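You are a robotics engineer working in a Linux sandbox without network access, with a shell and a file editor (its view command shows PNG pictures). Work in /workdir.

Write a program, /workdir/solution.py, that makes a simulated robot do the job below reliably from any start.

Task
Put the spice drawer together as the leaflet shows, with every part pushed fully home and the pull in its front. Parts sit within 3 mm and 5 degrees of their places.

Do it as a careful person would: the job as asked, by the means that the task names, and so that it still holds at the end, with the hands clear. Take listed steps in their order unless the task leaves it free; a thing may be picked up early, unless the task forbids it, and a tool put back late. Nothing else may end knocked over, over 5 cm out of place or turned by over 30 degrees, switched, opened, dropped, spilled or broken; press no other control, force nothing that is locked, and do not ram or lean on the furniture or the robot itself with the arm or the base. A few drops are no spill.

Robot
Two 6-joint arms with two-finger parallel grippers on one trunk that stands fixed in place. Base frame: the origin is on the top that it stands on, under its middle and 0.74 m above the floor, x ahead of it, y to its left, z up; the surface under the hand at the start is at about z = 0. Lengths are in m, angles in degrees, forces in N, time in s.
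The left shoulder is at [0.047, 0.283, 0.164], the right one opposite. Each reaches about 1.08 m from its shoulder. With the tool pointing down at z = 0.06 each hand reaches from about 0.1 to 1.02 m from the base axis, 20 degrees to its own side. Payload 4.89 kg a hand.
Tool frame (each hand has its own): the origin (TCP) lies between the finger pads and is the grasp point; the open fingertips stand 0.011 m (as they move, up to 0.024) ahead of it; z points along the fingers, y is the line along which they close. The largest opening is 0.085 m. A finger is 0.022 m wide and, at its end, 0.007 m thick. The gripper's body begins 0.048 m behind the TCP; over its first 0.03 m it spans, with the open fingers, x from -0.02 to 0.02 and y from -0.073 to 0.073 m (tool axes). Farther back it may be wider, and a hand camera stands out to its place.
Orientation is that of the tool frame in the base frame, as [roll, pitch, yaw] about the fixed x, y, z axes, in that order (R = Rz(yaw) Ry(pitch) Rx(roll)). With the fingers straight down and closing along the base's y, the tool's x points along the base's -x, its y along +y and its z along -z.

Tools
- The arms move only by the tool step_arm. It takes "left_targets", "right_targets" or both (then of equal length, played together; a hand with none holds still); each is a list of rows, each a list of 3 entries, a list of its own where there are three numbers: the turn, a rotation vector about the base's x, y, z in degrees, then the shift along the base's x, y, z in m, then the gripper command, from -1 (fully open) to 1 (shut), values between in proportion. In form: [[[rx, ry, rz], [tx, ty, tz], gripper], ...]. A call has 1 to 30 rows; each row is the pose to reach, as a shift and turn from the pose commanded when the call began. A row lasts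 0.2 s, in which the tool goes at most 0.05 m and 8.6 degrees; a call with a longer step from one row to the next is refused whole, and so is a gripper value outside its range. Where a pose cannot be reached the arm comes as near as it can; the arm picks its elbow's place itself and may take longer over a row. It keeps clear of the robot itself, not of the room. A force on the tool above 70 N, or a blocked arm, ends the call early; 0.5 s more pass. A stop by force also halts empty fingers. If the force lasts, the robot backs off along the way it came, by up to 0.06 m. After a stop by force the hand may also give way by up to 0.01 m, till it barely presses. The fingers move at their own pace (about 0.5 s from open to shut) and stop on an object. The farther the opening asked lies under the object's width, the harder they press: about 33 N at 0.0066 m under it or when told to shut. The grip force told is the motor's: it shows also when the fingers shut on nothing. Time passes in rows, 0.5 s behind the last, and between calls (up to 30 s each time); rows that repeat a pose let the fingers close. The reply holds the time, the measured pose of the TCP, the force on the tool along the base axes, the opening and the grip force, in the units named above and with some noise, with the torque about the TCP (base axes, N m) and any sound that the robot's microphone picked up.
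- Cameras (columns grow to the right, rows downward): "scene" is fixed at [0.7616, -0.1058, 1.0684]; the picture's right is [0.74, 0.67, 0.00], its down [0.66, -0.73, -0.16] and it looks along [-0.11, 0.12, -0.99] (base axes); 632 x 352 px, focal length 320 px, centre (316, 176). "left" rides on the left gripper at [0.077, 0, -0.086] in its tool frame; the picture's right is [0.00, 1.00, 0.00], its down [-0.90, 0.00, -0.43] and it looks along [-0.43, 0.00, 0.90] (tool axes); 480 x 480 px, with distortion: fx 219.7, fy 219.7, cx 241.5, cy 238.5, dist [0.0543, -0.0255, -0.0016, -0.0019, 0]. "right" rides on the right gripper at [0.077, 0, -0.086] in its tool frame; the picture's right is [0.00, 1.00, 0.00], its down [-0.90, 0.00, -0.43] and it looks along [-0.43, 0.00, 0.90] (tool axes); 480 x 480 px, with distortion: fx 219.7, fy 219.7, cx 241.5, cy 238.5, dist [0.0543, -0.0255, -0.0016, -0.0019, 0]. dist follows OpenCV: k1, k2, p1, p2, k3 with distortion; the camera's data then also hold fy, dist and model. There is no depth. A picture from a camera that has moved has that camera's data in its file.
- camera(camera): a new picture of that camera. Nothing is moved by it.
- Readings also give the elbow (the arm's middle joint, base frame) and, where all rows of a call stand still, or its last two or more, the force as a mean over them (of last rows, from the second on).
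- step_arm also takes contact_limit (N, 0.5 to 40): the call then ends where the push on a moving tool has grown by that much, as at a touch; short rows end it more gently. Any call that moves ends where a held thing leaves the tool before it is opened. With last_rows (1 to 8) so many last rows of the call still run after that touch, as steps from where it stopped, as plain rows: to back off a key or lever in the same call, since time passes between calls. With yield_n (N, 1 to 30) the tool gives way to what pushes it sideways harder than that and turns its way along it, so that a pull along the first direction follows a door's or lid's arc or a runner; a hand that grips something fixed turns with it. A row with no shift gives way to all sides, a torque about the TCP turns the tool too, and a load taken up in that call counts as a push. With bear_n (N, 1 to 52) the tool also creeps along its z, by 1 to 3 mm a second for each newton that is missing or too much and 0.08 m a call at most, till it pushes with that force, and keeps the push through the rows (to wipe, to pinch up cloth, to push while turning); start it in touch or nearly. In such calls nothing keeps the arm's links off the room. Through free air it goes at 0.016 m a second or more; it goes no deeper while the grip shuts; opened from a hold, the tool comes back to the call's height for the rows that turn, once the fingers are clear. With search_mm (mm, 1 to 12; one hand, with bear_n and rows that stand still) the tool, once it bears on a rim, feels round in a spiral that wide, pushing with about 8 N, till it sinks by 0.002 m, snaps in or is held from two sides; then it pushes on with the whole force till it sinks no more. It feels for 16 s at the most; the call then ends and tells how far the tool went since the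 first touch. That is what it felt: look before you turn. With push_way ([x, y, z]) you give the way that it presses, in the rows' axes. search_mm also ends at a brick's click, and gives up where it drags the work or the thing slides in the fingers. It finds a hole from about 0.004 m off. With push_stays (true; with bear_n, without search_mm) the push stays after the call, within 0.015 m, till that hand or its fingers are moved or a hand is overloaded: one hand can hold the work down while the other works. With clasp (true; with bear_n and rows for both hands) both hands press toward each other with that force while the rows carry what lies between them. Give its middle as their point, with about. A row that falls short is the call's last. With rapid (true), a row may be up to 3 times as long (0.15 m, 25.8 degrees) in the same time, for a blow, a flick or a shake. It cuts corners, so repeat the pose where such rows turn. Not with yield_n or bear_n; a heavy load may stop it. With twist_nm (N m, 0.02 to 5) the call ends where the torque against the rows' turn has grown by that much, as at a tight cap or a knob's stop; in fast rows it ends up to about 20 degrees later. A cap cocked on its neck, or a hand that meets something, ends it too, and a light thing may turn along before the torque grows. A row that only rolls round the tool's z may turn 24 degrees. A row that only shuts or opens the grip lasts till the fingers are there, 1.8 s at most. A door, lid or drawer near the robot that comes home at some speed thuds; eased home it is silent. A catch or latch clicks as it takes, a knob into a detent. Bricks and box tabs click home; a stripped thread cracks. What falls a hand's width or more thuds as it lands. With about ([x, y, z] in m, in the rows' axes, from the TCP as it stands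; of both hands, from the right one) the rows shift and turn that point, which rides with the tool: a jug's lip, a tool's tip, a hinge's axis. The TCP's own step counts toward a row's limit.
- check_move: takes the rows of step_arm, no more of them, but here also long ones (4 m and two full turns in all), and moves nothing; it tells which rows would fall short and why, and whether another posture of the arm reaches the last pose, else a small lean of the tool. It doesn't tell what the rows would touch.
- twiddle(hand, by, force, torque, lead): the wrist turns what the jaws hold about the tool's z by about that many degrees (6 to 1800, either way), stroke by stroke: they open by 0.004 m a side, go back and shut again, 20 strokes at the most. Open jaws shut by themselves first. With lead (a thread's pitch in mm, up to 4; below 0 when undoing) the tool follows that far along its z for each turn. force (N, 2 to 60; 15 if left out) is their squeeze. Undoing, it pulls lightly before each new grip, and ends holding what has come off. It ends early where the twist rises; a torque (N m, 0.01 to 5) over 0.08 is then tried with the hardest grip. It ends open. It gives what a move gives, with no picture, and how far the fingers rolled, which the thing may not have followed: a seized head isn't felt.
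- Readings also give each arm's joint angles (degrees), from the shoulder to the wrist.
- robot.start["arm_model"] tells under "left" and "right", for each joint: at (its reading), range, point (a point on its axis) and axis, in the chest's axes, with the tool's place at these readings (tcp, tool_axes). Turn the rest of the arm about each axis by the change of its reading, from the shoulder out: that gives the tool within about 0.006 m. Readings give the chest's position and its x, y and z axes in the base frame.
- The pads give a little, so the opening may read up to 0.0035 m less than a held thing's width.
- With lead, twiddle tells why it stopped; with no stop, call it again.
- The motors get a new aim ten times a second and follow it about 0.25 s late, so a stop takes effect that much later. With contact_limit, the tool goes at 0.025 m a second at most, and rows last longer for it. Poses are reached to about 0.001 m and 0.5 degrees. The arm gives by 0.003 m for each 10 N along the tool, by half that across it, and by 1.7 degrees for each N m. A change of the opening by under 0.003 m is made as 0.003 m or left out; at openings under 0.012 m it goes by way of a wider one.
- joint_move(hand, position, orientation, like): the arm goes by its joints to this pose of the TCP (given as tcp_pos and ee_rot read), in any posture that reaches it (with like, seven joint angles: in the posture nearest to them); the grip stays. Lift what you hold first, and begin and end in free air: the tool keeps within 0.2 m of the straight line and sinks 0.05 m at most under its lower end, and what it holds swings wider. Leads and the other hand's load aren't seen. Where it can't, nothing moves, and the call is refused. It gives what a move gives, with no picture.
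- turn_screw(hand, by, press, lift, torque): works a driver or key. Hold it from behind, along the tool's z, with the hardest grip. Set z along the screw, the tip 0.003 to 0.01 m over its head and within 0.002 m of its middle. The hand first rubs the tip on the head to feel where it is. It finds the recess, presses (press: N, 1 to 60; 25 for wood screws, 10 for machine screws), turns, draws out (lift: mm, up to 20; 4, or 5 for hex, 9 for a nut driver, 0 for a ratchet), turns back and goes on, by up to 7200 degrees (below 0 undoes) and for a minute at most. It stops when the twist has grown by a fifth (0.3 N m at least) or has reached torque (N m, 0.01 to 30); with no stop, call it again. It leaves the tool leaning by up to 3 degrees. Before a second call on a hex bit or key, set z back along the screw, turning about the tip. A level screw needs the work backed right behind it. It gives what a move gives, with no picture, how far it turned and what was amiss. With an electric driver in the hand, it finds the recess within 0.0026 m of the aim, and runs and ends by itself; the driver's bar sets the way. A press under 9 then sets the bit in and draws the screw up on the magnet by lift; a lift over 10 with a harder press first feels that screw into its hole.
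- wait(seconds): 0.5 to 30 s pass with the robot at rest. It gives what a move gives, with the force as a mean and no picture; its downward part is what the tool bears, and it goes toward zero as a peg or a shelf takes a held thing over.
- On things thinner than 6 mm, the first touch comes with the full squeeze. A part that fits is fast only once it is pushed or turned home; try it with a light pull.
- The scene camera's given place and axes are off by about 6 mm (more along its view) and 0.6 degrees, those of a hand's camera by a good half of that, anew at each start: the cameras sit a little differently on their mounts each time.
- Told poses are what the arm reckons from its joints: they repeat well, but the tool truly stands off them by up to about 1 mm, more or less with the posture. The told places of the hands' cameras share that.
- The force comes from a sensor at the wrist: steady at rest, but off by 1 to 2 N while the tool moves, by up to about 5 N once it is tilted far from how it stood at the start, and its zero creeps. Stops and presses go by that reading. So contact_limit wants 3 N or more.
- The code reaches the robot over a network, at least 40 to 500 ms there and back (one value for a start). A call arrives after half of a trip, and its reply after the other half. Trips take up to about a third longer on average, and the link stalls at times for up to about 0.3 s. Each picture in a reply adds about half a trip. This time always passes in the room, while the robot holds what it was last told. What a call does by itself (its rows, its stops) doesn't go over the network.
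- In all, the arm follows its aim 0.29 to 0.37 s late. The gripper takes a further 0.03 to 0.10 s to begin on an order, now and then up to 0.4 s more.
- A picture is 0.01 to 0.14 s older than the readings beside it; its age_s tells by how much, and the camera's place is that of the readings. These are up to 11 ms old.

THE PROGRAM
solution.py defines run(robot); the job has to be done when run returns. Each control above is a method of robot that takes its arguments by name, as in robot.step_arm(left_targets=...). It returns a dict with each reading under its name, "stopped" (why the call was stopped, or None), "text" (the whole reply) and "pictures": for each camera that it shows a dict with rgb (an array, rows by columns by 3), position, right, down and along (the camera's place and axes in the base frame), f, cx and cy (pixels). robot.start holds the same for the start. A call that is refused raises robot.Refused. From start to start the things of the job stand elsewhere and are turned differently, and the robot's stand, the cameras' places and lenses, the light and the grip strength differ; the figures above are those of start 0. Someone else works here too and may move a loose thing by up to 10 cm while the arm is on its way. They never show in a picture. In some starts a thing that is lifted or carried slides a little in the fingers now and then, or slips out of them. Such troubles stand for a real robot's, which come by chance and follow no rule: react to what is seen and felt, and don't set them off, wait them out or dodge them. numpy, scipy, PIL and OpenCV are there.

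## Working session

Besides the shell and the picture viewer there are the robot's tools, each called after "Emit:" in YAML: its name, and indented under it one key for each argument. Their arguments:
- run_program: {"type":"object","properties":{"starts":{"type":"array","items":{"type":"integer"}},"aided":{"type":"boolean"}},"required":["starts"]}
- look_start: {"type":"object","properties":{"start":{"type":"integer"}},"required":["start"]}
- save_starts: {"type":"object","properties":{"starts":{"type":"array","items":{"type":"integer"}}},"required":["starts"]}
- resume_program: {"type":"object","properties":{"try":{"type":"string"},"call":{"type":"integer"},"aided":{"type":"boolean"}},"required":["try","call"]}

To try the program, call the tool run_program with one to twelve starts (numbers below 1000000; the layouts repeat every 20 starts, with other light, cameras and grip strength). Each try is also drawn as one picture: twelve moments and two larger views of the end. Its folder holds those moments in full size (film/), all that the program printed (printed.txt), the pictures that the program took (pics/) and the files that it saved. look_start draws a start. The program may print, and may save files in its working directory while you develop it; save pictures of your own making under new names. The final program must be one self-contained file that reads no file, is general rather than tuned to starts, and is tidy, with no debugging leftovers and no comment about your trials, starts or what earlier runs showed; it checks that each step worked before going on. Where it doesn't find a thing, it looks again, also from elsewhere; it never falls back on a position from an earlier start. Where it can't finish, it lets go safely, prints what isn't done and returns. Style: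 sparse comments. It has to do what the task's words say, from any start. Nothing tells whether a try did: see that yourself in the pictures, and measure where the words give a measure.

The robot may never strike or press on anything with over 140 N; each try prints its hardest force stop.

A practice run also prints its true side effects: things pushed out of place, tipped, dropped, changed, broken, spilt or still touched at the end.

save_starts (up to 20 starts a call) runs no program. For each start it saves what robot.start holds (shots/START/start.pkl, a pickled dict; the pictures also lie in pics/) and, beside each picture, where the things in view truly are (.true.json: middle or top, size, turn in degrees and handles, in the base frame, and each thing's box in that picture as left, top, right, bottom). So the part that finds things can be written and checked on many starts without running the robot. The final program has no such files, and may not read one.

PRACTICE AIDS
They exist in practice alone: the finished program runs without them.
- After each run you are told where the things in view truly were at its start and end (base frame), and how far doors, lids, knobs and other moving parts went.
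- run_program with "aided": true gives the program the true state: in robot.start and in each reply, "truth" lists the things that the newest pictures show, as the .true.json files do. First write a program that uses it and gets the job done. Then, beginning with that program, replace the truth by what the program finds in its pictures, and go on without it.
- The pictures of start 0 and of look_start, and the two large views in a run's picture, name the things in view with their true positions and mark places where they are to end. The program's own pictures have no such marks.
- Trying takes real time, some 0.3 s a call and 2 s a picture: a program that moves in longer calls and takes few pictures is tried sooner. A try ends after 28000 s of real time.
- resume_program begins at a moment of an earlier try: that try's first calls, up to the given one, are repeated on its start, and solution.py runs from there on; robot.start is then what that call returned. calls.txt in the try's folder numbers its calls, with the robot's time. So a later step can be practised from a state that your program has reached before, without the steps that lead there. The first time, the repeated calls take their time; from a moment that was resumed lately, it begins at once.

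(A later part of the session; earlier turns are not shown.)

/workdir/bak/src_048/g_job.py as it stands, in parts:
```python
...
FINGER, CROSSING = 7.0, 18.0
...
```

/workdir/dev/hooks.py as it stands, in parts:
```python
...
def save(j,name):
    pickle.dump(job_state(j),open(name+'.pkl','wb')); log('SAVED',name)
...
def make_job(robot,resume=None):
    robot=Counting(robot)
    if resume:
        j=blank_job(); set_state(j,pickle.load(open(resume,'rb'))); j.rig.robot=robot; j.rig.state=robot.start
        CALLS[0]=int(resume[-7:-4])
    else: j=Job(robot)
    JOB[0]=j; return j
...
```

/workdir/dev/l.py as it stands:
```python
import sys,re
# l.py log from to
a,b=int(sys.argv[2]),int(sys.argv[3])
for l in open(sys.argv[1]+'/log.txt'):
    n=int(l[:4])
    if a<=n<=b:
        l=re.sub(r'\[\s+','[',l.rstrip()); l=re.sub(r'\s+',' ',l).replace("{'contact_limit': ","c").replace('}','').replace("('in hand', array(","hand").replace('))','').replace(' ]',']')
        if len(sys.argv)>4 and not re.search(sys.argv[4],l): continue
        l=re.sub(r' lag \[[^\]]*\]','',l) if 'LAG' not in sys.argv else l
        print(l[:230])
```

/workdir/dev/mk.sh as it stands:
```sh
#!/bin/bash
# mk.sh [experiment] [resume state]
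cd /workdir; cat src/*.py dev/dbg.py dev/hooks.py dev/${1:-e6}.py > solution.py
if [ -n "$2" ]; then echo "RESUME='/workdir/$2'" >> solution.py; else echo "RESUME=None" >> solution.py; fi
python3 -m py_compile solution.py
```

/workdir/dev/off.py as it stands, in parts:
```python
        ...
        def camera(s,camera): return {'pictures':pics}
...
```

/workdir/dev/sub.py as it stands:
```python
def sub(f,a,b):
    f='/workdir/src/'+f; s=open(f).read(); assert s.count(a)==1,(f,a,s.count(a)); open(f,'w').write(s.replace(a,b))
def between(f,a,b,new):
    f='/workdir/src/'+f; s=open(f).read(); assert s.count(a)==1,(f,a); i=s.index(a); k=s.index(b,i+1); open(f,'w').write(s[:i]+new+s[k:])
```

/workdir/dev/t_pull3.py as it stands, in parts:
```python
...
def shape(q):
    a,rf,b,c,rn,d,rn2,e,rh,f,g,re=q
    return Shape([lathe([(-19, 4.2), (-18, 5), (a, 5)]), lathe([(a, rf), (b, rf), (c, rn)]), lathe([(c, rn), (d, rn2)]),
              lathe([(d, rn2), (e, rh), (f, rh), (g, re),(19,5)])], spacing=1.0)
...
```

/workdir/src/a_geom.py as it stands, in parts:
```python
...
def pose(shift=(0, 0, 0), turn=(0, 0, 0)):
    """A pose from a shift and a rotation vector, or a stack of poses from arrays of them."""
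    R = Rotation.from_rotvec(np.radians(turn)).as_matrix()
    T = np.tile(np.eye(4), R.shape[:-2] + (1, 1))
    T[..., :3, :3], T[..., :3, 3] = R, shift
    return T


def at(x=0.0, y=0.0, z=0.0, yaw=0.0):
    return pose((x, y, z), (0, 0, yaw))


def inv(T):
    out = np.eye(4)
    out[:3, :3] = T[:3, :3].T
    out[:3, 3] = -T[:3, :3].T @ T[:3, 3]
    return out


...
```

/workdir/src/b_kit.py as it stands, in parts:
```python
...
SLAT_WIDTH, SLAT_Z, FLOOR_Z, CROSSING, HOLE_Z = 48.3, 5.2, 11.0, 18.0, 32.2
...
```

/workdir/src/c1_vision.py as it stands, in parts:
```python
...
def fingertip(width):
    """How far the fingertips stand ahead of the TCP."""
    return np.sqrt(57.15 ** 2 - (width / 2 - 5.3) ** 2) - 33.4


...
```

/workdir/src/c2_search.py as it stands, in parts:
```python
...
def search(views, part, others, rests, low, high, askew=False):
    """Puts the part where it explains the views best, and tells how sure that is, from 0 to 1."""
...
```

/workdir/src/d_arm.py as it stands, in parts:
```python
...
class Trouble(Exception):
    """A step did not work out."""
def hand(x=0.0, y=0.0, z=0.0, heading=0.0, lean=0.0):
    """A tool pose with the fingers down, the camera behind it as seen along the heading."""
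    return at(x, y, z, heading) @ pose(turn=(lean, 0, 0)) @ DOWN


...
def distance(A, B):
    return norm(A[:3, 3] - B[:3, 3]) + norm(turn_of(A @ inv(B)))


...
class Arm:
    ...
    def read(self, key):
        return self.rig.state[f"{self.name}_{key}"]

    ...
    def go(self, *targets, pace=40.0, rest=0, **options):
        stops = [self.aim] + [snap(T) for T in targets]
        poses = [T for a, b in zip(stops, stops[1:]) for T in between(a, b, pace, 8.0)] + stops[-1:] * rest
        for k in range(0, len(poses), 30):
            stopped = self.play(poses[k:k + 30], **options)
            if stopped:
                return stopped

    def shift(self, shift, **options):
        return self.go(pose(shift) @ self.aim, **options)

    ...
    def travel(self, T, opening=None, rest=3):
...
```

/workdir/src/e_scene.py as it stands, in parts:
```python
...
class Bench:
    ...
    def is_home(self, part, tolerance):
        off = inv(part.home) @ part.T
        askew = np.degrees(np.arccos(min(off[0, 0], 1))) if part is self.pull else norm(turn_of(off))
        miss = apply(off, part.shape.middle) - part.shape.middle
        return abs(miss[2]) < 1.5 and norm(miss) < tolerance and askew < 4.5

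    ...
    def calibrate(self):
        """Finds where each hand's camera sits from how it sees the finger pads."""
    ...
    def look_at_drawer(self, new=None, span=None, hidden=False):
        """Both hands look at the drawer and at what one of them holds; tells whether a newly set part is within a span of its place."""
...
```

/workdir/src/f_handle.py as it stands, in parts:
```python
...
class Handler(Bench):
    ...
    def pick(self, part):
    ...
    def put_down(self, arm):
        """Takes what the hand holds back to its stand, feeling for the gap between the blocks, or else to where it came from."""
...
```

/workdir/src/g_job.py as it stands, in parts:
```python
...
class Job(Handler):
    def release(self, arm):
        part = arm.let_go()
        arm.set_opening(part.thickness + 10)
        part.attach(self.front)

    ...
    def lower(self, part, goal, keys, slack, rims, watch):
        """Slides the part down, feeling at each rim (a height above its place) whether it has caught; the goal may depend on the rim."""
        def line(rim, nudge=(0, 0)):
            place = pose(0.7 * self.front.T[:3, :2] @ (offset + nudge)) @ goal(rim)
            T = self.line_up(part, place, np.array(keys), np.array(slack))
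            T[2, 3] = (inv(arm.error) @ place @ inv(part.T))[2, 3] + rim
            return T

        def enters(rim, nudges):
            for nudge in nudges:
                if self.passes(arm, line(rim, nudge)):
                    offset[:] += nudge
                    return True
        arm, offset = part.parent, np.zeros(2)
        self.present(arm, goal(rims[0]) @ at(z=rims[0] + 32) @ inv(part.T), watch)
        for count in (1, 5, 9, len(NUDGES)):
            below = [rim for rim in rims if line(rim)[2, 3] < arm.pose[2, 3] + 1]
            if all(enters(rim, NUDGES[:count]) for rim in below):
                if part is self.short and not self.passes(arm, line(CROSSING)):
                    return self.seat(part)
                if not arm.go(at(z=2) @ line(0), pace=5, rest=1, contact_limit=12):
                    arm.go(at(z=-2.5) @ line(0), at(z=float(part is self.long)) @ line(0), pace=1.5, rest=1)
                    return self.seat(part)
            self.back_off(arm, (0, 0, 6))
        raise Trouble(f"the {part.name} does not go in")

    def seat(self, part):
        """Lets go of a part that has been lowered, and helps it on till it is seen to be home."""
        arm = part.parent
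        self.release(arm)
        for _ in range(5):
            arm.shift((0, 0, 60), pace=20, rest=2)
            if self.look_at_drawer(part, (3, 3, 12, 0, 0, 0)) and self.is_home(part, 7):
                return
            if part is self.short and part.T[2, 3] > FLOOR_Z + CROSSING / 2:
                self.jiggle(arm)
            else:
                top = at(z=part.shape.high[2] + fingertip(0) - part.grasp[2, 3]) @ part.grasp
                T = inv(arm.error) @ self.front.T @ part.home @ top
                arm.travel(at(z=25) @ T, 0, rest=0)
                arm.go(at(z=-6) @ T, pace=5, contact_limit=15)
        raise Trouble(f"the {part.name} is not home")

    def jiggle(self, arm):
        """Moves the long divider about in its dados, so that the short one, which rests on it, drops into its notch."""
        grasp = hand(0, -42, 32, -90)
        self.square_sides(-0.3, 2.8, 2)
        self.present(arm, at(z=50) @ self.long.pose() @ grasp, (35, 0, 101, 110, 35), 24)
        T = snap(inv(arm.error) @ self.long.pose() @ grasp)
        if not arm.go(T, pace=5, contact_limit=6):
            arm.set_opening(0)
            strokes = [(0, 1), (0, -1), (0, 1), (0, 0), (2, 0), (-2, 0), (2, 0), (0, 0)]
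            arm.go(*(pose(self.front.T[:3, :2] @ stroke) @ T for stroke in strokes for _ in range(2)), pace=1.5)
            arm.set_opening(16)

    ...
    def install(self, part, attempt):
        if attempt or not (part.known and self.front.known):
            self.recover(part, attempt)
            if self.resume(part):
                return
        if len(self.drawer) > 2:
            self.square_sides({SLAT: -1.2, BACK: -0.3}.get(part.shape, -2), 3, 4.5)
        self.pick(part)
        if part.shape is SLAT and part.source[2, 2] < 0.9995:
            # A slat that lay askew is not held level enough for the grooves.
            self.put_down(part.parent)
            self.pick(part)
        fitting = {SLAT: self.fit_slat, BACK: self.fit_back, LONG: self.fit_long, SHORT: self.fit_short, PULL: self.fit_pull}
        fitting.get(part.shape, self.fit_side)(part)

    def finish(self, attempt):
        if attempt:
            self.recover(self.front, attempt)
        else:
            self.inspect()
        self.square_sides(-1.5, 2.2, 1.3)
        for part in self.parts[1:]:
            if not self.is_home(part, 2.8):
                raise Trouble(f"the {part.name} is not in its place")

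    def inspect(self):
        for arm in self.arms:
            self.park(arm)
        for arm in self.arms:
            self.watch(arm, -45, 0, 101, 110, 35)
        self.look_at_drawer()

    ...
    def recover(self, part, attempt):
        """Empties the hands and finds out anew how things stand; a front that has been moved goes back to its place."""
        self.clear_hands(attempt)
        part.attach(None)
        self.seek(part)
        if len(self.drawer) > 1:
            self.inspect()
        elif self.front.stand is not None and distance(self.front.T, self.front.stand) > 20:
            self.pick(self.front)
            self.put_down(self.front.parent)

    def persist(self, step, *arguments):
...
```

View /workdir/v/m.png

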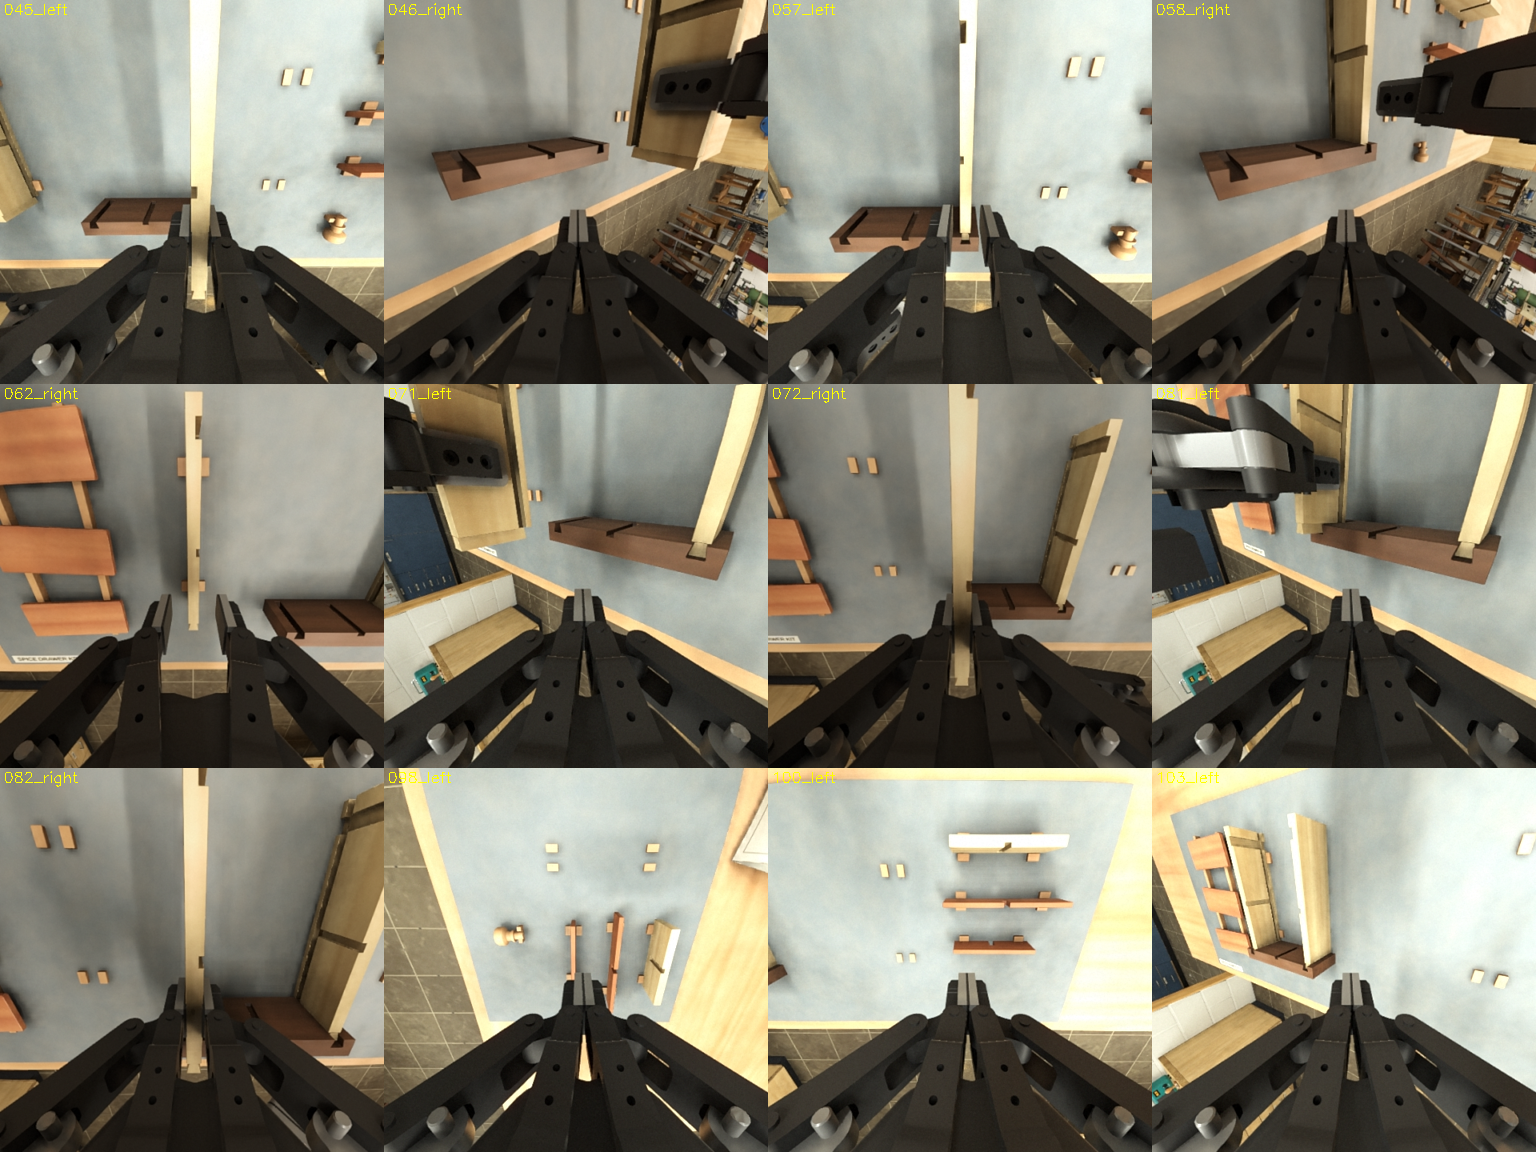

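```bash
cd /workdir; cat > dev/e17.py <<'EOF'

def run(robot):
    j=make_job(robot,RESUME)
    try:
        if not RESUME: j.calibrate(); j.persist(j.survey)
        for p in j.parts[1:3]:
            if p.parent is not j.front: j.persist(j.install,p)
    except Trouble: save(j,'s%03d'%CALLS[0])
EOF
dev/mk.sh e17; for n in 072 082; do python3 -c "
import json;d=json.load(open('runs/057_start203/pics/${n}_right.json'));print(d['position'],d['along'])"; done
```

```text
[0.4863, -0.0132, 0.2275] [0.4326, -0.0004, -0.9016]
[0.4884, -0.015, 0.1693] [0.4269, 0.0164, -0.9041]
```

Emit:
run_program:
  starts: [203]
  aided: true

```text
start 203: the program ran to its end; ended at 157 s after 65 calls; force stops 0; side effects: none; picture: runs/058_start203/film.png
truly, at the start (base frame, m): left drawer side middle [0.521, -0.115, 0.035], turned 90.0 degrees; right drawer side middle [0.521, 0.205, 0.035], turned 90.0 degrees; cedar bottom slat middle [0.455, -0.255, 0.021], turned 93.0 degrees; cedar bottom slat middle [0.54, -0.255, 0.021], turned 88.0 degrees; cedar bottom slat middle [0.625, -0.255, 0.021], turned 92.0 degrees; ash drawer back middle [0.44, 0.335, 0.035], turned 90.0 degrees; long cherry divider middle [0.5, 0.345, 0.027], turned 90.0 degrees; short cherry divider middle [0.56, 0.335, 0.027], turned 90.0 degrees; turned beech pull middle [0.649, 0.301, 0.022], turned 90.0 degrees; walnut drawer front middle [0.614, 0.045, 0.038], turned 90.0 degrees; spice drawer kit board middle [0.55, 0.045, 0.011], turned 90.0 degrees; spice drawer leaflet middle [0.217, 0.027, 0.133], turned 76.0 degrees
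truly, at the end (base frame, m): left drawer side middle [0.526, -0.012, 0.035], turned 90.0 degrees; right drawer side middle [0.526, 0.102, 0.035], turned 90.0 degrees; cedar bottom slat middle [0.455, -0.255, 0.021], turned 93.0 degrees; cedar bottom slat middle [0.54, -0.255, 0.021], turned 88.0 degrees; cedar bottom slat middle [0.625, -0.255, 0.021], turned 92.0 degrees; ash drawer back middle [0.44, 0.335, 0.035], turned 90.0 degrees; short cherry divider middle [0.56, 0.335, 0.027], turned 90.0 degrees; walnut drawer front middle [0.614, 0.044, 0.038], turned 90.0 degrees; spice drawer kit board middle [0.55, 0.045, 0.011], turned 90.0 degrees; spice drawer leaflet middle [0.217, 0.027, 0.133], turned 76.0 degrees
```

```bash
cd /workdir; cat > solution.py <<'EOF'
def run(robot):
    s=robot.start
    print(s['text'][:900])
    for c in ('left','right'):
        o=robot.camera(camera=c)
        for t in o['truth']:
            if 'side' in t['name'] or 'front' in t['name']: print(c,t['name'],t['centre'],t['yaw'],t['tilt'],t['foot_top_z'])
EOF
python3 dev/l.py runs/058_start203 44 70
```

```text
 44 116 look 11 front 0.94/595 | right side 0.92/528
 44 116 front [64.78 -0.62 9.28 -0.04 0.02 -0.07]
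 44 116 right side [0.23 -0.19 0.08 0.09 0.05 -0.4]
 44 116 SAVED s044
 44 116 INSTALL left side 0
 44 116 CHOOSE left side right [-43. 0. 42. -0. 180. 0.] 10 24 False strain 0
 45 122 l 17 at [329.1 240.4 639.6] F [0.4 -0.2 -0.1] M [0.03 0.05 -0.01] w 20.0
 46 125 r 12 at [560.7 -115.9 106.1] F [0.6 0.5 -1.1] M [-0.08 0.1 0.03] w 34.1
 47 125 look 12 left side 0.96/203
 47 125 left side [54.39 -159.83 9.26 -0.16 0. 0.]
 48 126 r 1 at [561.1 -114.6 96.3] F [-0.6 0.5 -0.6] M [-0.07 -0.08 0.02] w 34.1
 49 129 r 10 c6 at [561.2 -114.5 51.7] F [-0.8 1.2 -0.7] M [-0.18 -0.1 0.01] w 34.1
 50 130 r 1 at [561.2 -114.5 51.7] F [-0.7 1.3 -0.7] M [-0.19 -0.06 0.03] w 10.0
 51 130 TRUE left drawer side [521. -114. 51.] yaw 90.0 tilt 0
 51 131 r 2 at [561.2 -114.7 66.9] F [0.2 0.8 -1.9] M [-0.12 0. 0.] w 10.0 part [-5.12 -102.19 15.12 -0.12 -0.12 0.08]
 52 131 TRUE left drawer side [524. -12. 126.] yaw 90.0 tilt 0
 52 134 r 7 at [564.2 -12.3 142.4] F [0.1 0.6 -1.1] M [-0.09 0.01 0.02] w 10.0 part [-2.62 0.27 90.75 -0.02 -0.12 0.18]
 53 139 l 22 at [650.8 58.4 117.] F [-0.1 -0.4 0.1] M [0.04 0.03 0.02] w 0.0
 55 139 look 13 front 0.93/489 | right side 0.86/517 | left side 0.95/331
 55 139 front [64.99 0.29 9.25 -0.03 -0.12 -0.13]
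 55 139 right side [0.06 -0.34 0.07 -0.02 0.07 -0.37]
 55 139 left side hand[-0.03, 0.1 , 0.9 , 0.38, -0.61, 0.11]
 56 139 TRUE left drawer side [525. -13. 95.] yaw 90.0 tilt 1
 56 143 r 10 c5 at [565.2 -13.3 111.] F [0.2 1. -1.3] M [-0.15 0.02 0.02] w 10.0 part [-1.64 -0.26 59.23 0.4 0.54 0.02]
 57 145 r 5 c5 at [565.3 -13.1 106.4] F [0.1 1. -1.2] M [-0.14 0. 0.03] w 10.0 part [-1.56 -0.05 54.62 0.4 0.54 0.02]
 58 147 r 5 c5 at [566.2 -13.5 106.3] F [-0.3 0.6 -1.6] M [-0.07 -0.05 0.02] w 10.0 part [0.09 -0.59 55.27 0.21 -0.46 0.02]
 59 147 TRUE left drawer side [526. -13. 84.] yaw 90.0 tilt 1
 59 149 r 5 c5 at [566.1 -13.4 100.4] F [-0.4 1. -2.4] M [-0.14 -0.06 0.03] w 10.0 part [-0.04 -0.48 49.37 0.21 -0.46 0.02]
 60 149 TRUE left drawer side [526. -13. 37.] yaw 90.0 tilt 1
 60 152 r 11 c12 at [566.4 -12.8 53.8] F [0.1 0.7 -0.9] M [-0.12 -0.03 0.02] w 10.0 part [0.06 0.19 2.77 0.21 -0.46 0.02]
 61 154 r 6 at [566.3 -13.3 51.8] F [0.8 1. -0.1] M [-0.15 0.19 0.03] w 10.0 part [-0.2 -0.31 0.62 0.2 -0.26 0.02]
 62 155 r 1 at [566.3 -13.3 51.7] F [0.6 0.9 -0.7] M [-0.15 0.08 0.02] w 20.0
 63 157 r 5 at [566.1 -13.2 111.1] F [0.1 0.4 -1.2] M [-0.06 0.01 0.01] w 20.0
 65 157 look 14 front 0.92/465 | right side 0.90/629 | left side 0.95/508
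 65 157 front [65.26 0.06 9.26 -0.01 -0.09 -0.09]
 65 157 right side [-0.1 -0.11 0.06 0.03 0.03 -0.38]
 65 157 left side [0.24 -0.52 -0.04 -0.55 -0.07 -0.09]
```

Emit:
resume_program:
  try: "057_start203"
  call: 60
  aided: true

```text
start 203: the program ran to its end; ended at 152 s after 2 calls; force stops 0; side effects: drawer left is still touched; picture: runs/059_start203/film.png
truly, at the start (base frame, m): left drawer side middle [0.521, -0.115, 0.035], turned 90.0 degrees; right drawer side middle [0.521, 0.205, 0.035], turned 90.0 degrees; cedar bottom slat middle [0.455, -0.255, 0.021], turned 93.0 degrees; cedar bottom slat middle [0.54, -0.255, 0.021], turned 88.0 degrees; cedar bottom slat middle [0.625, -0.255, 0.021], turned 92.0 degrees; ash drawer back middle [0.44, 0.335, 0.035], turned 90.0 degrees; long cherry divider middle [0.5, 0.345, 0.027], turned 90.0 degrees; short cherry divider middle [0.56, 0.335, 0.027], turned 90.0 degrees; turned beech pull middle [0.649, 0.301, 0.022], turned 90.0 degrees; walnut drawer front middle [0.614, 0.045, 0.038], turned 90.0 degrees; spice drawer kit board middle [0.55, 0.045, 0.011], turned 90.0 degrees; spice drawer leaflet middle [0.217, 0.027, 0.133], turned 76.0 degrees
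truly, at the end (base frame, m): left drawer side middle [0.525, -0.012, 0.056], turned 90.0 degrees; right drawer side middle [0.526, 0.102, 0.036], turned 90.0 degrees; cedar bottom slat middle [0.455, -0.255, 0.021], turned 93.0 degrees; cedar bottom slat middle [0.54, -0.255, 0.021], turned 88.0 degrees; cedar bottom slat middle [0.625, -0.255, 0.021], turned 92.0 degrees; ash drawer back middle [0.44, 0.335, 0.035], turned 90.0 degrees; turned beech pull middle [0.649, 0.301, 0.022], turned 91.0 degrees; walnut drawer front middle [0.615, 0.045, 0.04], turned 91.0 degrees; spice drawer kit board middle [0.55, 0.045, 0.011], turned 90.0 degrees; spice drawer leaflet middle [0.217, 0.027, 0.133], turned 76.0 degrees
clock: 150.9
left_tcp_pos: [0.6505, 0.0591, 0.117]
left_ee_rot: [-139.9, 0.1, -179.9]
left_contact_force: [-0.3, -0.3, -0.1]
left_wrist_torque: [0.0, 0.0, 0.04]
left_gripper_width: 0.0
left_grip_force: 19.8
left_joint angles: [6.8, 28.7, 0.0, 99.8, 134.4, 50.3, 8.9]
left_elbow: [0.2622, 0.3892, 0.5369]
right_tcp_pos: [0.566, -0.0126, 0.0753]
right_ee_rot: [179.1, -0.3, -179.7]
right_contact_force: [0.0, 1.0, -3.5]
right_wrist_torque: [-0.22, 0.06, 0.02]
right_gripper_width: 0.01
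right_grip_force: 25.4
right_joint angles: [26.6, 29.3, 0.0, 94.4, 123.8, 89.1, 26.2]
right_elbow: [0.2432, -0.321, 0.535]
right joints allow a turn about the tool's z of: [150.0, -200.0]
chest position: [0.0, -0.0001, 0.1638]
chest axes: [[1.0, 0.0, 0.0], [0.0, 1.0, 0.0], [0.0, 0.0, 1.0]]
stopped in row 8 (right hand): the force on the tool changed by as much as was asked; the commanded pose now lies on the row'
left left drawer side [0.525, -0.012, 0.056] 90.0 5 [0.021, 0.09]
left right drawer side [0.526, 0.102, 0.036] 90.0 1 [0.009, 0.063]
left walnut drawer front [0.615, 0.045, 0.04] 90.0 2 [0.01, 0.07]
right left drawer side [0.525, -0.012, 0.056] 90.0 6 [0.022, 0.09]
right right drawer side [0.526, 0.102, 0.036] 90.0 1 [0.009, 0.063]
right walnut drawer front [0.615, 0.045, 0.04] 91.0 2 [0.011, 0.07]
```

```bash
cd /workdir; cat dev/sub.py; cat dev/e12.py; for r in runs/0[3-5]*; do if [ -f $r/log.txt ] && ! grep -q FORCED $r/log.txt; then n=$(grep -c "TROUBLE.*\(slipped\|has slid\)" $r/log.txt); [ $n -gt 0 ] && echo -n "$(basename $r):$n "; fi; done; echo
```

```text
def sub(f,a,b):
    f='/workdir/src/'+f; s=open(f).read(); assert s.count(a)==1,(f,a,s.count(a)); open(f,'w').write(s.replace(a,b))
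def between(f,a,b,new):
    f='/workdir/src/'+f; s=open(f).read(); assert s.count(a)==1,(f,a); i=s.index(a); k=s.index(b,i+1); open(f,'w').write(s[:i]+new+s[k:])

def run(robot):
    j=make_job(robot,RESUME)
    try:
        if not RESUME: j.calibrate(); j.persist(j.survey); log('board',p6(j.board.T),'leaflet',p6(j.leaflet.T),[p6(a.seat.T) for a in j.arms])
        for p in j.parts[1:]:
            if p.parent is not j.front: j.persist(j.install,p)
        j.persist(j.finish)
        print('done',np.array(list(j.spread(BACK_DADO).values())))
    except Trouble: save(j,'s%03d'%CALLS[0]); j.rig.robot.camera(camera='scene')
    try: j.persist(j.clear_hands)
    except Trouble: pass

SEED=0
DROP=dict(p=0.22,done=set(),armed=None,rng=None,only=None)
@hook(Job,'present')
def _(old,j,arm,*a):
    part=arm.held
    if not part: return old(j,arm,*a)
    if DROP['rng'] is None: DROP['rng']=np.random.default_rng(SEED+int(1000*j.rig.robot.start['left_tcp_pos'][0]+77*j.rig.robot.start['clock']))
    if part.name not in DROP['done'] and (DROP['only'] is None or part.name in DROP['only']):
        DROP['done'].add(part.name)
        if DROP['rng'].random()<DROP['p']: DROP['armed']=part.parent
    old(j,arm,*a)
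@hook(Arm,'rows')
def _(old,a,poses):
    if DROP['armed'] is not a or len(poses)<=6: return old(a,poses)
    DROP['armed']=None; rng=DROP['rng']
    k=int(rng.integers(2,max(5,min(len(poses)-2,12)))); roll=rng.choice([0,-1,1],p=[0.3,0.35,0.35])*(a.held.shape not in (SLAT,PULL))
    log('FORCED DROP',a.held.name,'row',k,len(poses),'roll',roll,p6(poses[k]))
    tail=poses[k:k+5]; n=4*abs(roll)
    poses[k:]=[poses[k-1]@pose(turn=(7*roll*(i+1),0,0)) for i in range(n)]+[T@pose(turn=(7*roll*n,0,0)) for T in tail]
    rows=old(a,poses)
    for row in rows[a.name+'_targets'][k+n:k+n+2]: row[2]=max(-1,1-2*(a.held_width+(25,45)[abs(roll)])/85)
    return rows
031_start41:1 031_start43:1 032_start47:1 033_start74:2 035_start72:1 038_start87:2 045_start109:2 047_start106:2 047_start119:1 049_start136:1 056_start174:3 056_start179:2 
```

```bash
cd /workdir; python3 - <<'EOF'
import glob,re
n=0
for f in sorted(glob.glob('runs/0[3-5]*/log.txt')):
    cur=None
    for l in open(f):
        if 'INSTALL' in l: cur=l.split('INSTALL')[1].strip()
        if "{'contact_limit': 12}" in l and 'part [' in l and cur and 'slat' not in cur:
            v=[float(x) for x in re.search(r'part \[([^\]]*)\]',l).group(1).split()]
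            n+=1
            if v[2]>5.5: print(f[5:-8],l[:4],cur,v)
print(n)
EOF
```

```text
031_start46   51 right side [-0.11, -0.72, 51.02, 0.12, -0.81, 0.17]
031_start46   55 right side [0.08, -1.21, 51.4, 0.26, -2.22, -0.01]
031_start47   37 right side [-0.16, -0.99, 43.57, 0.48, 0.24, -0.17]
032_start46  340 back [-0.1, -3.12, 11.66, -0.26, 0.27, -0.07]
032_start46  345 back [0.23, -2.6, 10.83, -0.17, -0.06, -0.19]
032_start46  350 back [0.32, -3.35, 10.99, 0.04, 0.1, -0.18]
032_start46  355 back [0.35, -3.06, 10.54, 0.09, -0.35, -0.19]
032_start46  360 back [0.64, -3.29, 11.17, 0.16, -0.44, -0.19]
032_start46  386 back [0.0, -3.65, 11.81, 0.18, -0.32, -0.09]
032_start46  391 back [0.02, -3.89, 11.14, 0.09, -0.44, -0.19]
032_start46  396 back [0.25, -4.05, 10.79, 0.2, -0.3, -0.21]
032_start46  401 back [-0.12, -3.53, 10.86, 0.21, -0.4, -0.25]
032_start46  406 back [-0.38, -3.29, 11.06, -0.02, 0.01, -0.18]
032_start46  443 back [0.02, -1.08, 11.34, 0.13, 0.22, -0.34]
032_start46  448 back [0.27, -0.99, 10.86, 0.14, 0.18, -0.39]
032_start46  453 back [0.41, -1.15, 10.89, 0.06, 0.04, -0.26]
032_start46  458 back [0.63, -1.85, 11.16, -0.36, 0.15, -0.31]
032_start46  463 back [0.54, -2.82, 10.98, -0.14, -0.19, 0.01]
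055_start144  829 long divider 3 [-0.96, 0.92, 25.94, 0.83, -0.13, -0.19]
055_start152  310 long divider 0 [1.26, -0.84, 29.59, 1.03, 0.34, -0.03]
055_start152  315 long divider 0 [0.32, 1.18, 28.56, 6.85, 0.55, -0.1]
055_start152  390 long divider 1 [0.23, 0.66, 26.55, 0.8, 0.18, 0.25]
055_start152  395 long divider 1 [-0.6, 1.6, 26.85, 7.47, -0.04, 0.37]
055_start152  563 long divider 2 [-1.18, 1.04, 25.99, 1.08, 0.28, 1.08]
055_start152  689 long divider 4 [-0.93, 0.69, 27.55, 0.88, -0.59, 0.75]
055_start152  694 long divider 4 [-1.25, 1.95, 24.54, 5.51, 0.04, 0.9]
055_start152  827 long divider 5 [-0.98, 0.46, 28.56, 0.68, 0.25, 0.96]
055_start152  910 long divider 6 [-0.08, -0.65, 28.26, 0.66, 0.25, -0.01]
055_start152  915 long divider 6 [-0.3, 0.91, 28.6, 5.48, 0.54, 0.19]
351
```

```bash
cd /workdir; python3 - <<'EOF'
exec(open('dev/sub.py').read())
sub('g_job.py','''                if not arm.go(at(z=2) @ line(0), pace=5, rest=1, contact_limit=12):
                    arm.go(at(z=-2.5) @ line(0), at(z=float(part is self.long)) @ line(0), pace=1.5, rest=1)
                    return self.seat(part)
''','''                if not arm.go(at(z=2) @ line(0), pace=5, rest=1, contact_limit=12):
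                    arm.go(at(z=-2.5) @ line(0), at(z=float(part is self.long)) @ line(0), pace=1.5, rest=1)
                    return self.seat(part)
                if arm.pose[2, 3] < line(rims[-1] - 12)[2, 3]:
                    return self.seat(part, wedged=True)
''')
between('g_job.py','    def seat(self, part):','    def jiggle(','''    def seat(self, part, wedged=False):
        """Lets go of a part that has been lowered, and helps it on till it is seen to be home."""
        arm = part.parent
        self.release(arm)
        if wedged:
            self.press(arm, part)
        for _ in range(5):
            arm.shift((0, 0, 60), pace=20, rest=2)
            if self.look_at_drawer(part, (3, 3, 12, 0, 0, 0)) and self.is_home(part, 7):
                return
            if part is self.short and part.T[2, 3] > FLOOR_Z + CROSSING / 2:
                self.jiggle(arm)
            else:
                self.press(arm, part)
        raise Trouble(f"the {part.name} is not home")

    def press(self, arm, part):
        """Pushes a part down with the shut fingertips; a side next to its dovetail, where it can't wedge."""
        grasp = hand(-18) if part in self.sides.values() else part.grasp
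        T = inv(arm.error) @ self.front.T @ part.home @ at(z=part.shape.high[2] + fingertip(0) - grasp[2, 3]) @ grasp
        arm.travel(at(z=48) @ T, 0, rest=0)
        arm.go(at(z=-6) @ T, pace=5, contact_limit=15)

''')
sub('g_job.py','''                return
        if len(self.drawer) > 2:
''','''                return
        if len(self.drawer) <= 3 and self.front.stand is not None and distance(self.front.T, self.front.stand) > 20:
            self.pick(self.front)
            self.put_down(self.front.parent)
            self.inspect()
        if len(self.drawer) > 2:
''')
sub('g_job.py','''            self.inspect()
        elif self.front.stand is not None and distance(self.front.T, self.front.stand) > 20:
            self.pick(self.front)
            self.put_down(self.front.parent)
''','''            self.inspect()
''')
sub('g_job.py','''finds out anew how things stand; a front that has been moved goes back to its place."""''','''finds out anew how things stand."""''')
EOF
cat dev/dbg.py | head -60; ls runs/058_start203/*.pkl
```

```text
import pickle, traceback, os
np.set_printoptions(precision=2,suppress=True,linewidth=200)
def p6(T): return np.r_[T[:3,3],turn_of(T)]
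def overlay(view,parts,name,scale=2,hands=False):
    im=cv2.resize(view.rgb[:,:,::-1],None,fx=scale,fy=scale,interpolation=cv2.INTER_CUBIC)
    for part,i,uv,normal,al in view.edges(parts,parts):
        e,s=view.offsets(uv,normal,1.5)
        for p,a,b,c in zip(uv,e,s,al):
            q=(p+0.5)*scale-0.5
            cv2.circle(im,(int(round(q[0])),int(round(q[1]))),1,(0,255,0) if abs(a)<0.8 and b>5 else (0,0,255) if c else (255,128,0),-1)
    cv2.imwrite(name+'.jpg',im)
def job_state(j):
    return dict(arms=[(a.mount,a.seat.T@a.mount,a.command,a.aim,a.error,a.foot,getattr(a.held,'name',None)) for a in j.arms],
        parts=[(p.T,p.known,getattr(p.parent,'name',None)) for p in j.parts],board=j.board.T,leaflet=j.leaflet.T,
        grasps=[p.grasp for p in j.parts],sources=[p.source for p in j.parts],stands=[p.stand for p in j.parts],tints=[p.tint for p in j.parts],more=[(a.adrift,0,a.held_width) for a in j.arms],extra={k:v for k,v in vars(j).items() if k in ('site','stands')},state={k:v for k,v in j.rig.state.items() if k not in('pictures','truth')})
def set_state(j,d):
    by={x.name:x for x in j.parts+j.arms}
    for a,m in zip(j.arms,d['arms']):
        a.mount,M,a.command,a.aim,a.error,a.foot=m[:6]; a.seat.T=M@inv(a.mount); a.held=by.get(m[6])
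    for a,m in zip(j.arms,d.get('more',[])): a.adrift,a.centre,a.held_width=(*m,getattr(a.held,'thickness',0))[:3]
    for p,g in zip(j.parts,d.get('grasps',[])): p.grasp=g
    for p,g in zip(j.parts,d.get('sources',[])): p.source=g
    for p,g in zip(j.parts,d.get('stands',[])): p.stand=g
    for p,g in zip(j.parts,d.get('tints',[])): p.tint=g
    for p,(T,k,par) in zip(j.parts,d['parts']): p.T,p.known,p.parent=T,k,by.get(par)
    j.board.T,j.leaflet.T=d['board'],d['leaflet']; j.easel=cKDTree(apply(j.leaflet.T,EASEL)); vars(j).update(d['extra'])
class Fake:
    def __init__(s,start): s.start=start
def blank_job():
    return Job(Fake(pickle.load(open('/workdir/shots/0/start.pkl','rb'))))
def extra(rig): return [l[:150] for l in rig.state['text'].split('\n') if not l.startswith(('left_','right_','chest','clock')) and 'joints allow' not in l]
runs/058_start203/s023.pkl
runs/058_start203/s044.pkl
runs/058_start203/v001.pkl
runs/058_start203/v002.pkl
runs/058_start203/v003.pkl
runs/058_start203/v004.pkl
runs/058_start203/v005.pkl
runs/058_start203/v006.pkl
runs/058_start203/v007.pkl
runs/058_start203/v008.pkl
runs/058_start203/v009.pkl
runs/058_start203/v010.pkl
runs/058_start203/v011.pkl
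runs/058_start203/v012.pkl
runs/058_start203/v013.pkl
runs/058_start203/v014.pkl
```

```bash
cd /workdir; python3 - <<'EOF'
import pickle
pickle.dump(pickle.load(open('runs/058_start203/v013.pkl','rb'))[0],open('runs/058_start203/s060.pkl','wb'))
EOF
cat > dev/e18.py <<'EOF'

def run(robot):
    j=make_job(robot,RESUME)
    for a in j.arms: a.aim=a.pose; a.adrift=True
    try:
        j.seat(j.parts[2],True)
        stand=j.front.stand; j.front.stand=at(15,55)@stand@at(yaw=-12)
        j.pick(j.front); j.put_down(j.front.parent); j.front.stand=stand
        j.inspect()
        j.persist(j.install,j.parts[3])
    except Trouble: save(j,'s%03d'%CALLS[0])
EOF
dev/mk.sh e18 runs/058_start203/s060.pkl
```

```text
(no output)
```

Emit:
resume_program:
  try: "057_start203"
  call: 60
  aided: true

```text
start 203: the program ran to its end; ended at 327 s after 83 calls; force stops 0; side effects: drawer front is still touched; picture: runs/060_start203/film.png
truly, at the start (base frame, m): left drawer side middle [0.521, -0.115, 0.035], turned 90.0 degrees; right drawer side middle [0.521, 0.205, 0.035], turned 90.0 degrees; cedar bottom slat middle [0.455, -0.255, 0.021], turned 93.0 degrees; cedar bottom slat middle [0.54, -0.255, 0.021], turned 88.0 degrees; cedar bottom slat middle [0.625, -0.255, 0.021], turned 92.0 degrees; ash drawer back middle [0.44, 0.335, 0.035], turned 90.0 degrees; long cherry divider middle [0.5, 0.345, 0.027], turned 90.0 degrees; short cherry divider middle [0.56, 0.335, 0.027], turned 90.0 degrees; turned beech pull middle [0.649, 0.301, 0.022], turned 90.0 degrees; walnut drawer front middle [0.614, 0.045, 0.038], turned 90.0 degrees; spice drawer kit board middle [0.55, 0.045, 0.011], turned 90.0 degrees; spice drawer leaflet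 middle [0.217, 0.027, 0.133], turned 76.0 degrees
truly, at the end (base frame, m): left drawer side middle [0.526, -0.012, 0.035], turned 89.0 degrees; right drawer side middle [0.528, 0.102, 0.035], turned 89.0 degrees; cedar bottom slat middle [0.455, -0.255, 0.021], turned 93.0 degrees; cedar bottom slat middle [0.582, 0.044, 0.017], turned 89.0 degrees; cedar bottom slat middle [0.625, -0.255, 0.021], turned 92.0 degrees; ash drawer back middle [0.44, 0.335, 0.035], turned 90.0 degrees; long cherry divider middle [0.5, 0.345, 0.027], turned 90.0 degrees; short cherry divider middle [0.56, 0.335, 0.027], turned 90.0 degrees; walnut drawer front middle [0.615, 0.044, 0.038], turned 89.0 degrees; spice drawer kit board middle [0.55, 0.045, 0.011], turned 90.0 degrees; spice drawer leaflet middle [0.217, 0.027, 0.133], turned 76.0 degrees
```

```bash
cd /workdir; python3 dev/l.py runs/060_start203 60 112 | cut -c1-150 | grep -v " side \[\| front \["
```

```text
 61 152 r 1 at [565.8 -12.6 76.8] F [0.7 1. -1.4] M [-0.15 0.11 0.01] w 20.0
 62 153 r 2 at [565.9 -14.5 151.4] F [-0.5 0.6 -1.4] M [-0.09 -0.06 0.] w 20.0
 64 156 r 3 at [592.1 -13. 133.2] F [-0.3 1.2 -1.1] M [-0.18 -0.04 0.02] w 0.0
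 65 159 r 11 c15 at [592.1 -12.6 84.7] F [-3.4 -1.2 12.5] M [-0.15 0.12 -0.01] w 0.0
 66 161 r 5 at [591.5 -13.3 139.] F [0.1 0.8 -1.9] M [-0.11 0.01 0.] w 0.0
 68 161 look 1 front 0.90/583 | right side 0.92/531 | left side 0.97/487
 68 161 CHOOSE front right [0. 0. 48. -127.28 127.28 0.] 18 24 False strain 0
 69 163 l 2 at [649.8 86.7 149.9] F [-0.3 -0.9 -0.4] M [0.05 -0.01 0.03] w 0.0
 71 169 l 18 at [329.9 240.2 639.9] F [0.4 -0.3 -0.5] M [0.04 0.07 0.] w 0.0
 72 173 r 17 at [615.2 44.9 112.4] F [0.2 0.4 -0.5] M [-0.06 0.02 0.03] w 41.6
 73 173 look 2 front 0.88/255
 74 174 r 1 at [614.7 46.2 102.5] F [-0.5 1.1 -1.1] M [-0.15 -0.07 0.02] w 41.6
 75 177 r 10 c6 at [614.9 46.1 56.9] F [0.3 1.1 -1.5] M [-0.17 0.04 0.02] w 41.6
 76 178 r 1 at [614.8 46.1 57.1] F [-0.4 0.7 -0.9] M [-0.11 0.02 0.02] w 17.9
 77 180 r 2 at [614.7 46.2 73.2] F [0.2 1.1 -3.6] M [-0.16 -0.06 0.] w 17.9 part [-46.59 -613.61 24.94 127. -127.49 -0.42]
 78 181 r 2 at [614.8 46.1 89.] F [0.1 1.1 -3.2] M [-0.17 -0.1 -0.01] w 17.9 part [-46.58 -613.68 9.14 126.95 -127.43 -0.3]
 79 182 r 3 at [614.7 46.1 129.9] F [-0.2 1.3 -3.2] M [-0.19 -0.13 0.] w 17.9 part [-46.81 -613.71 -31.76 126.95 -127.43 -0.3]
 80 184 r 5 at [628.5 100.5 106.9] F [0. 0.6 -2.] M [-0.12 -0.11 0.02] w 17.9 part [-101.05 -627.26 -8.41 139.87 -113.1 -0.4]
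 81 185 r 1 at [628.9 100.4 110.7] F [-0.7 0.8 -3.3] M [-0.14 -0.19 0.] w 17.9 part [-100.97 -627.67 -12.21 139.87 -113.1 -0.4]
 82 189 r 15 c4 at [629.6 100. 56.8] F [0.3 0.4 -0.8] M [-0.04 -0.01 0.03] w 17.9 part [-100.29 -628.11 41.69 139.82 -113.06 -0.28]
 83 190 r 1 at [629.7 100.2 56.1] F [-0.3 0.3 -1.] M [-0.05 -0.04 0.03] w 21.6
 84 192 r 1 at [629.7 100.2 56.1] F [-0.2 0.7 -1.1] M [-0.11 -0.02 0.03] w 30.4
 85 197 r 21 at [329.2 -240.1 640.2] F [0.4 -0.1 -1.4] M [0.01 0.07 0.] w 30.4
 86 202 l 20 at [606. 207.9 119.6] F [-0.3 -0.5 -0.4] M [-0.01 0.01 0.02] w 0.0
 87 207 r 20 at [563.3 10.1 118.9] F [2.6 -0.5 0.9] M [-0.04 0.31 0.24] w 0.0
 89 207 look 3 front 0.92/491 | right side 0.78/765 | left side 0.81/772
 89 207 SAVED s089
 89 207 INSTALL first slat 0
 89 207 CHOOSE front left [0. 0. 48. 127.28 127.28 -0.] 18 24 False strain 0
 90 212 r 17 at [329.5 -239.8 640.5] F [0.2 0.4 -1.3] M [-0.07 0.04 0.] w 0.0
 91 216 l 17 at [629.8 98.1 111.8] F [0.7 0.1 0.3] M [-0.02 0.1 0.01] w 42.0
 92 216 look 4 front 0.94/214
 93 218 l 1 at [630.1 98. 103.3] F [0.4 0.2 -0.1] M [-0.03 0.06 0.] w 42.0
 94 221 l 10 c6 at [629.8 98. 58.] F [0.3 -0.1 0.4] M [0.01 0.05 0.01] w 42.0
 95 222 l 1 at [629.8 98. 58.3] F [0.1 0. 0.6] M [-0.02 0.03 0.] w 17.9
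 96 223 l 2 at [629.6 98.2 73.6] F [0.5 -0.3 -2.2] M [0.02 0. -0.02] w 17.9 part [99.46 628.8 24.65 -113. -139.87 -0.09]
 97 224 l 2 at [629.9 98.3 90.1] F [0.3 0. -2.5] M [-0.02 -0.03 -0.02] w 17.9 part [99.53 628.81 8.15 -112.89 -139.74 -0.51]
 98 226 l 3 at [629.8 98.2 129.9] F [0.2 0.1 -2.] M [-0.03 -0.06 -0.02] w 17.9 part [99.43 628.65 -31.65 -112.89 -139.74 -0.51]
 99 228 l 5 at [613.8 43.5 107.9] F [0.4 -0.2 -1.3] M [0.02 -0.03 0.01] w 17.9 part [44.6 613.16 -9.63 126.87 127.62 0.03]
 100 229 l 1 at [613.6 43.7 111.7] F [0. 0. -1.8] M [0.01 -0.08 0.] w 17.9 part [44.88 612.96 -13.43 -126.89 -127.63 0.08]
 101 233 l 15 c4 at [614.2 43.5 58.4] F [0.2 0. -1.7] M [0. 0.06 0.] w 17.9 part [44.69 613.47 39.87 -126.79 -127.53 -0.14] stopped in row 15 (left ha
 102 234 l 1 at [614.3 43.5 58.1] F [0.5 -0.4 0.2] M [0.04 0.08 0.01] w 21.6
 103 236 l 1 at [614.3 43.5 58.1] F [0.3 0.3 -0.1] M [-0.04 0.06 0.01] w 30.4
 104 237 l 3 at [613.7 43.6 150.5] F [0.4 -0.4 -0.7] M [0.06 0.07 -0.02] w 30.4
 106 242 l 17 at [329.4 239.7 640.4] F [0.4 -0.2 0.1] M [0.02 0.08 -0.01] w 30.4
 107 247 l 19 at [569.2 146.2 119.2] F [-0.6 -0.6 0.] M [0.04 -0.03 0.07] w 0.0
 108 248 r 1 at [329.7 -239.9 640.3] F [0.5 0.7 -1.4] M [-0.1 0.08 0.] w 0.0
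 110 254 r 20 at [569.2 -56. 118.7] F [3.1 -0.9 -0.4] M [0.11 0.34 0.27] w 0.0
 112 254 look 5 front 0.92/514 | right side 0.89/763 | left side 0.81/780
 112 254 CHOOSE first slat right [0. 0. 18.6 -127.28 127.28 0.] 48 24 False strain 0
```

```bash
cd /workdir; cp -r src bak/src_061; sed -i 's/k=int(rng.integers(2,max(5,min(len(poses)-2,12))))/k=int(rng.integers(2,max(5,min(len(poses)-2,7))))/; s/^SEED=0/SEED=7/' dev/e12.py; grep -n "rng.integers\|^SEED" dev/e12.py | cut -c1-100; dev/mk.sh e12
```

```text
14:SEED=7
29:    k=int(rng.integers(2,max(5,min(len(poses)-2,7)))); roll=rng.choice([0,-1,1],p=[0.3,0.35,0.35]
```

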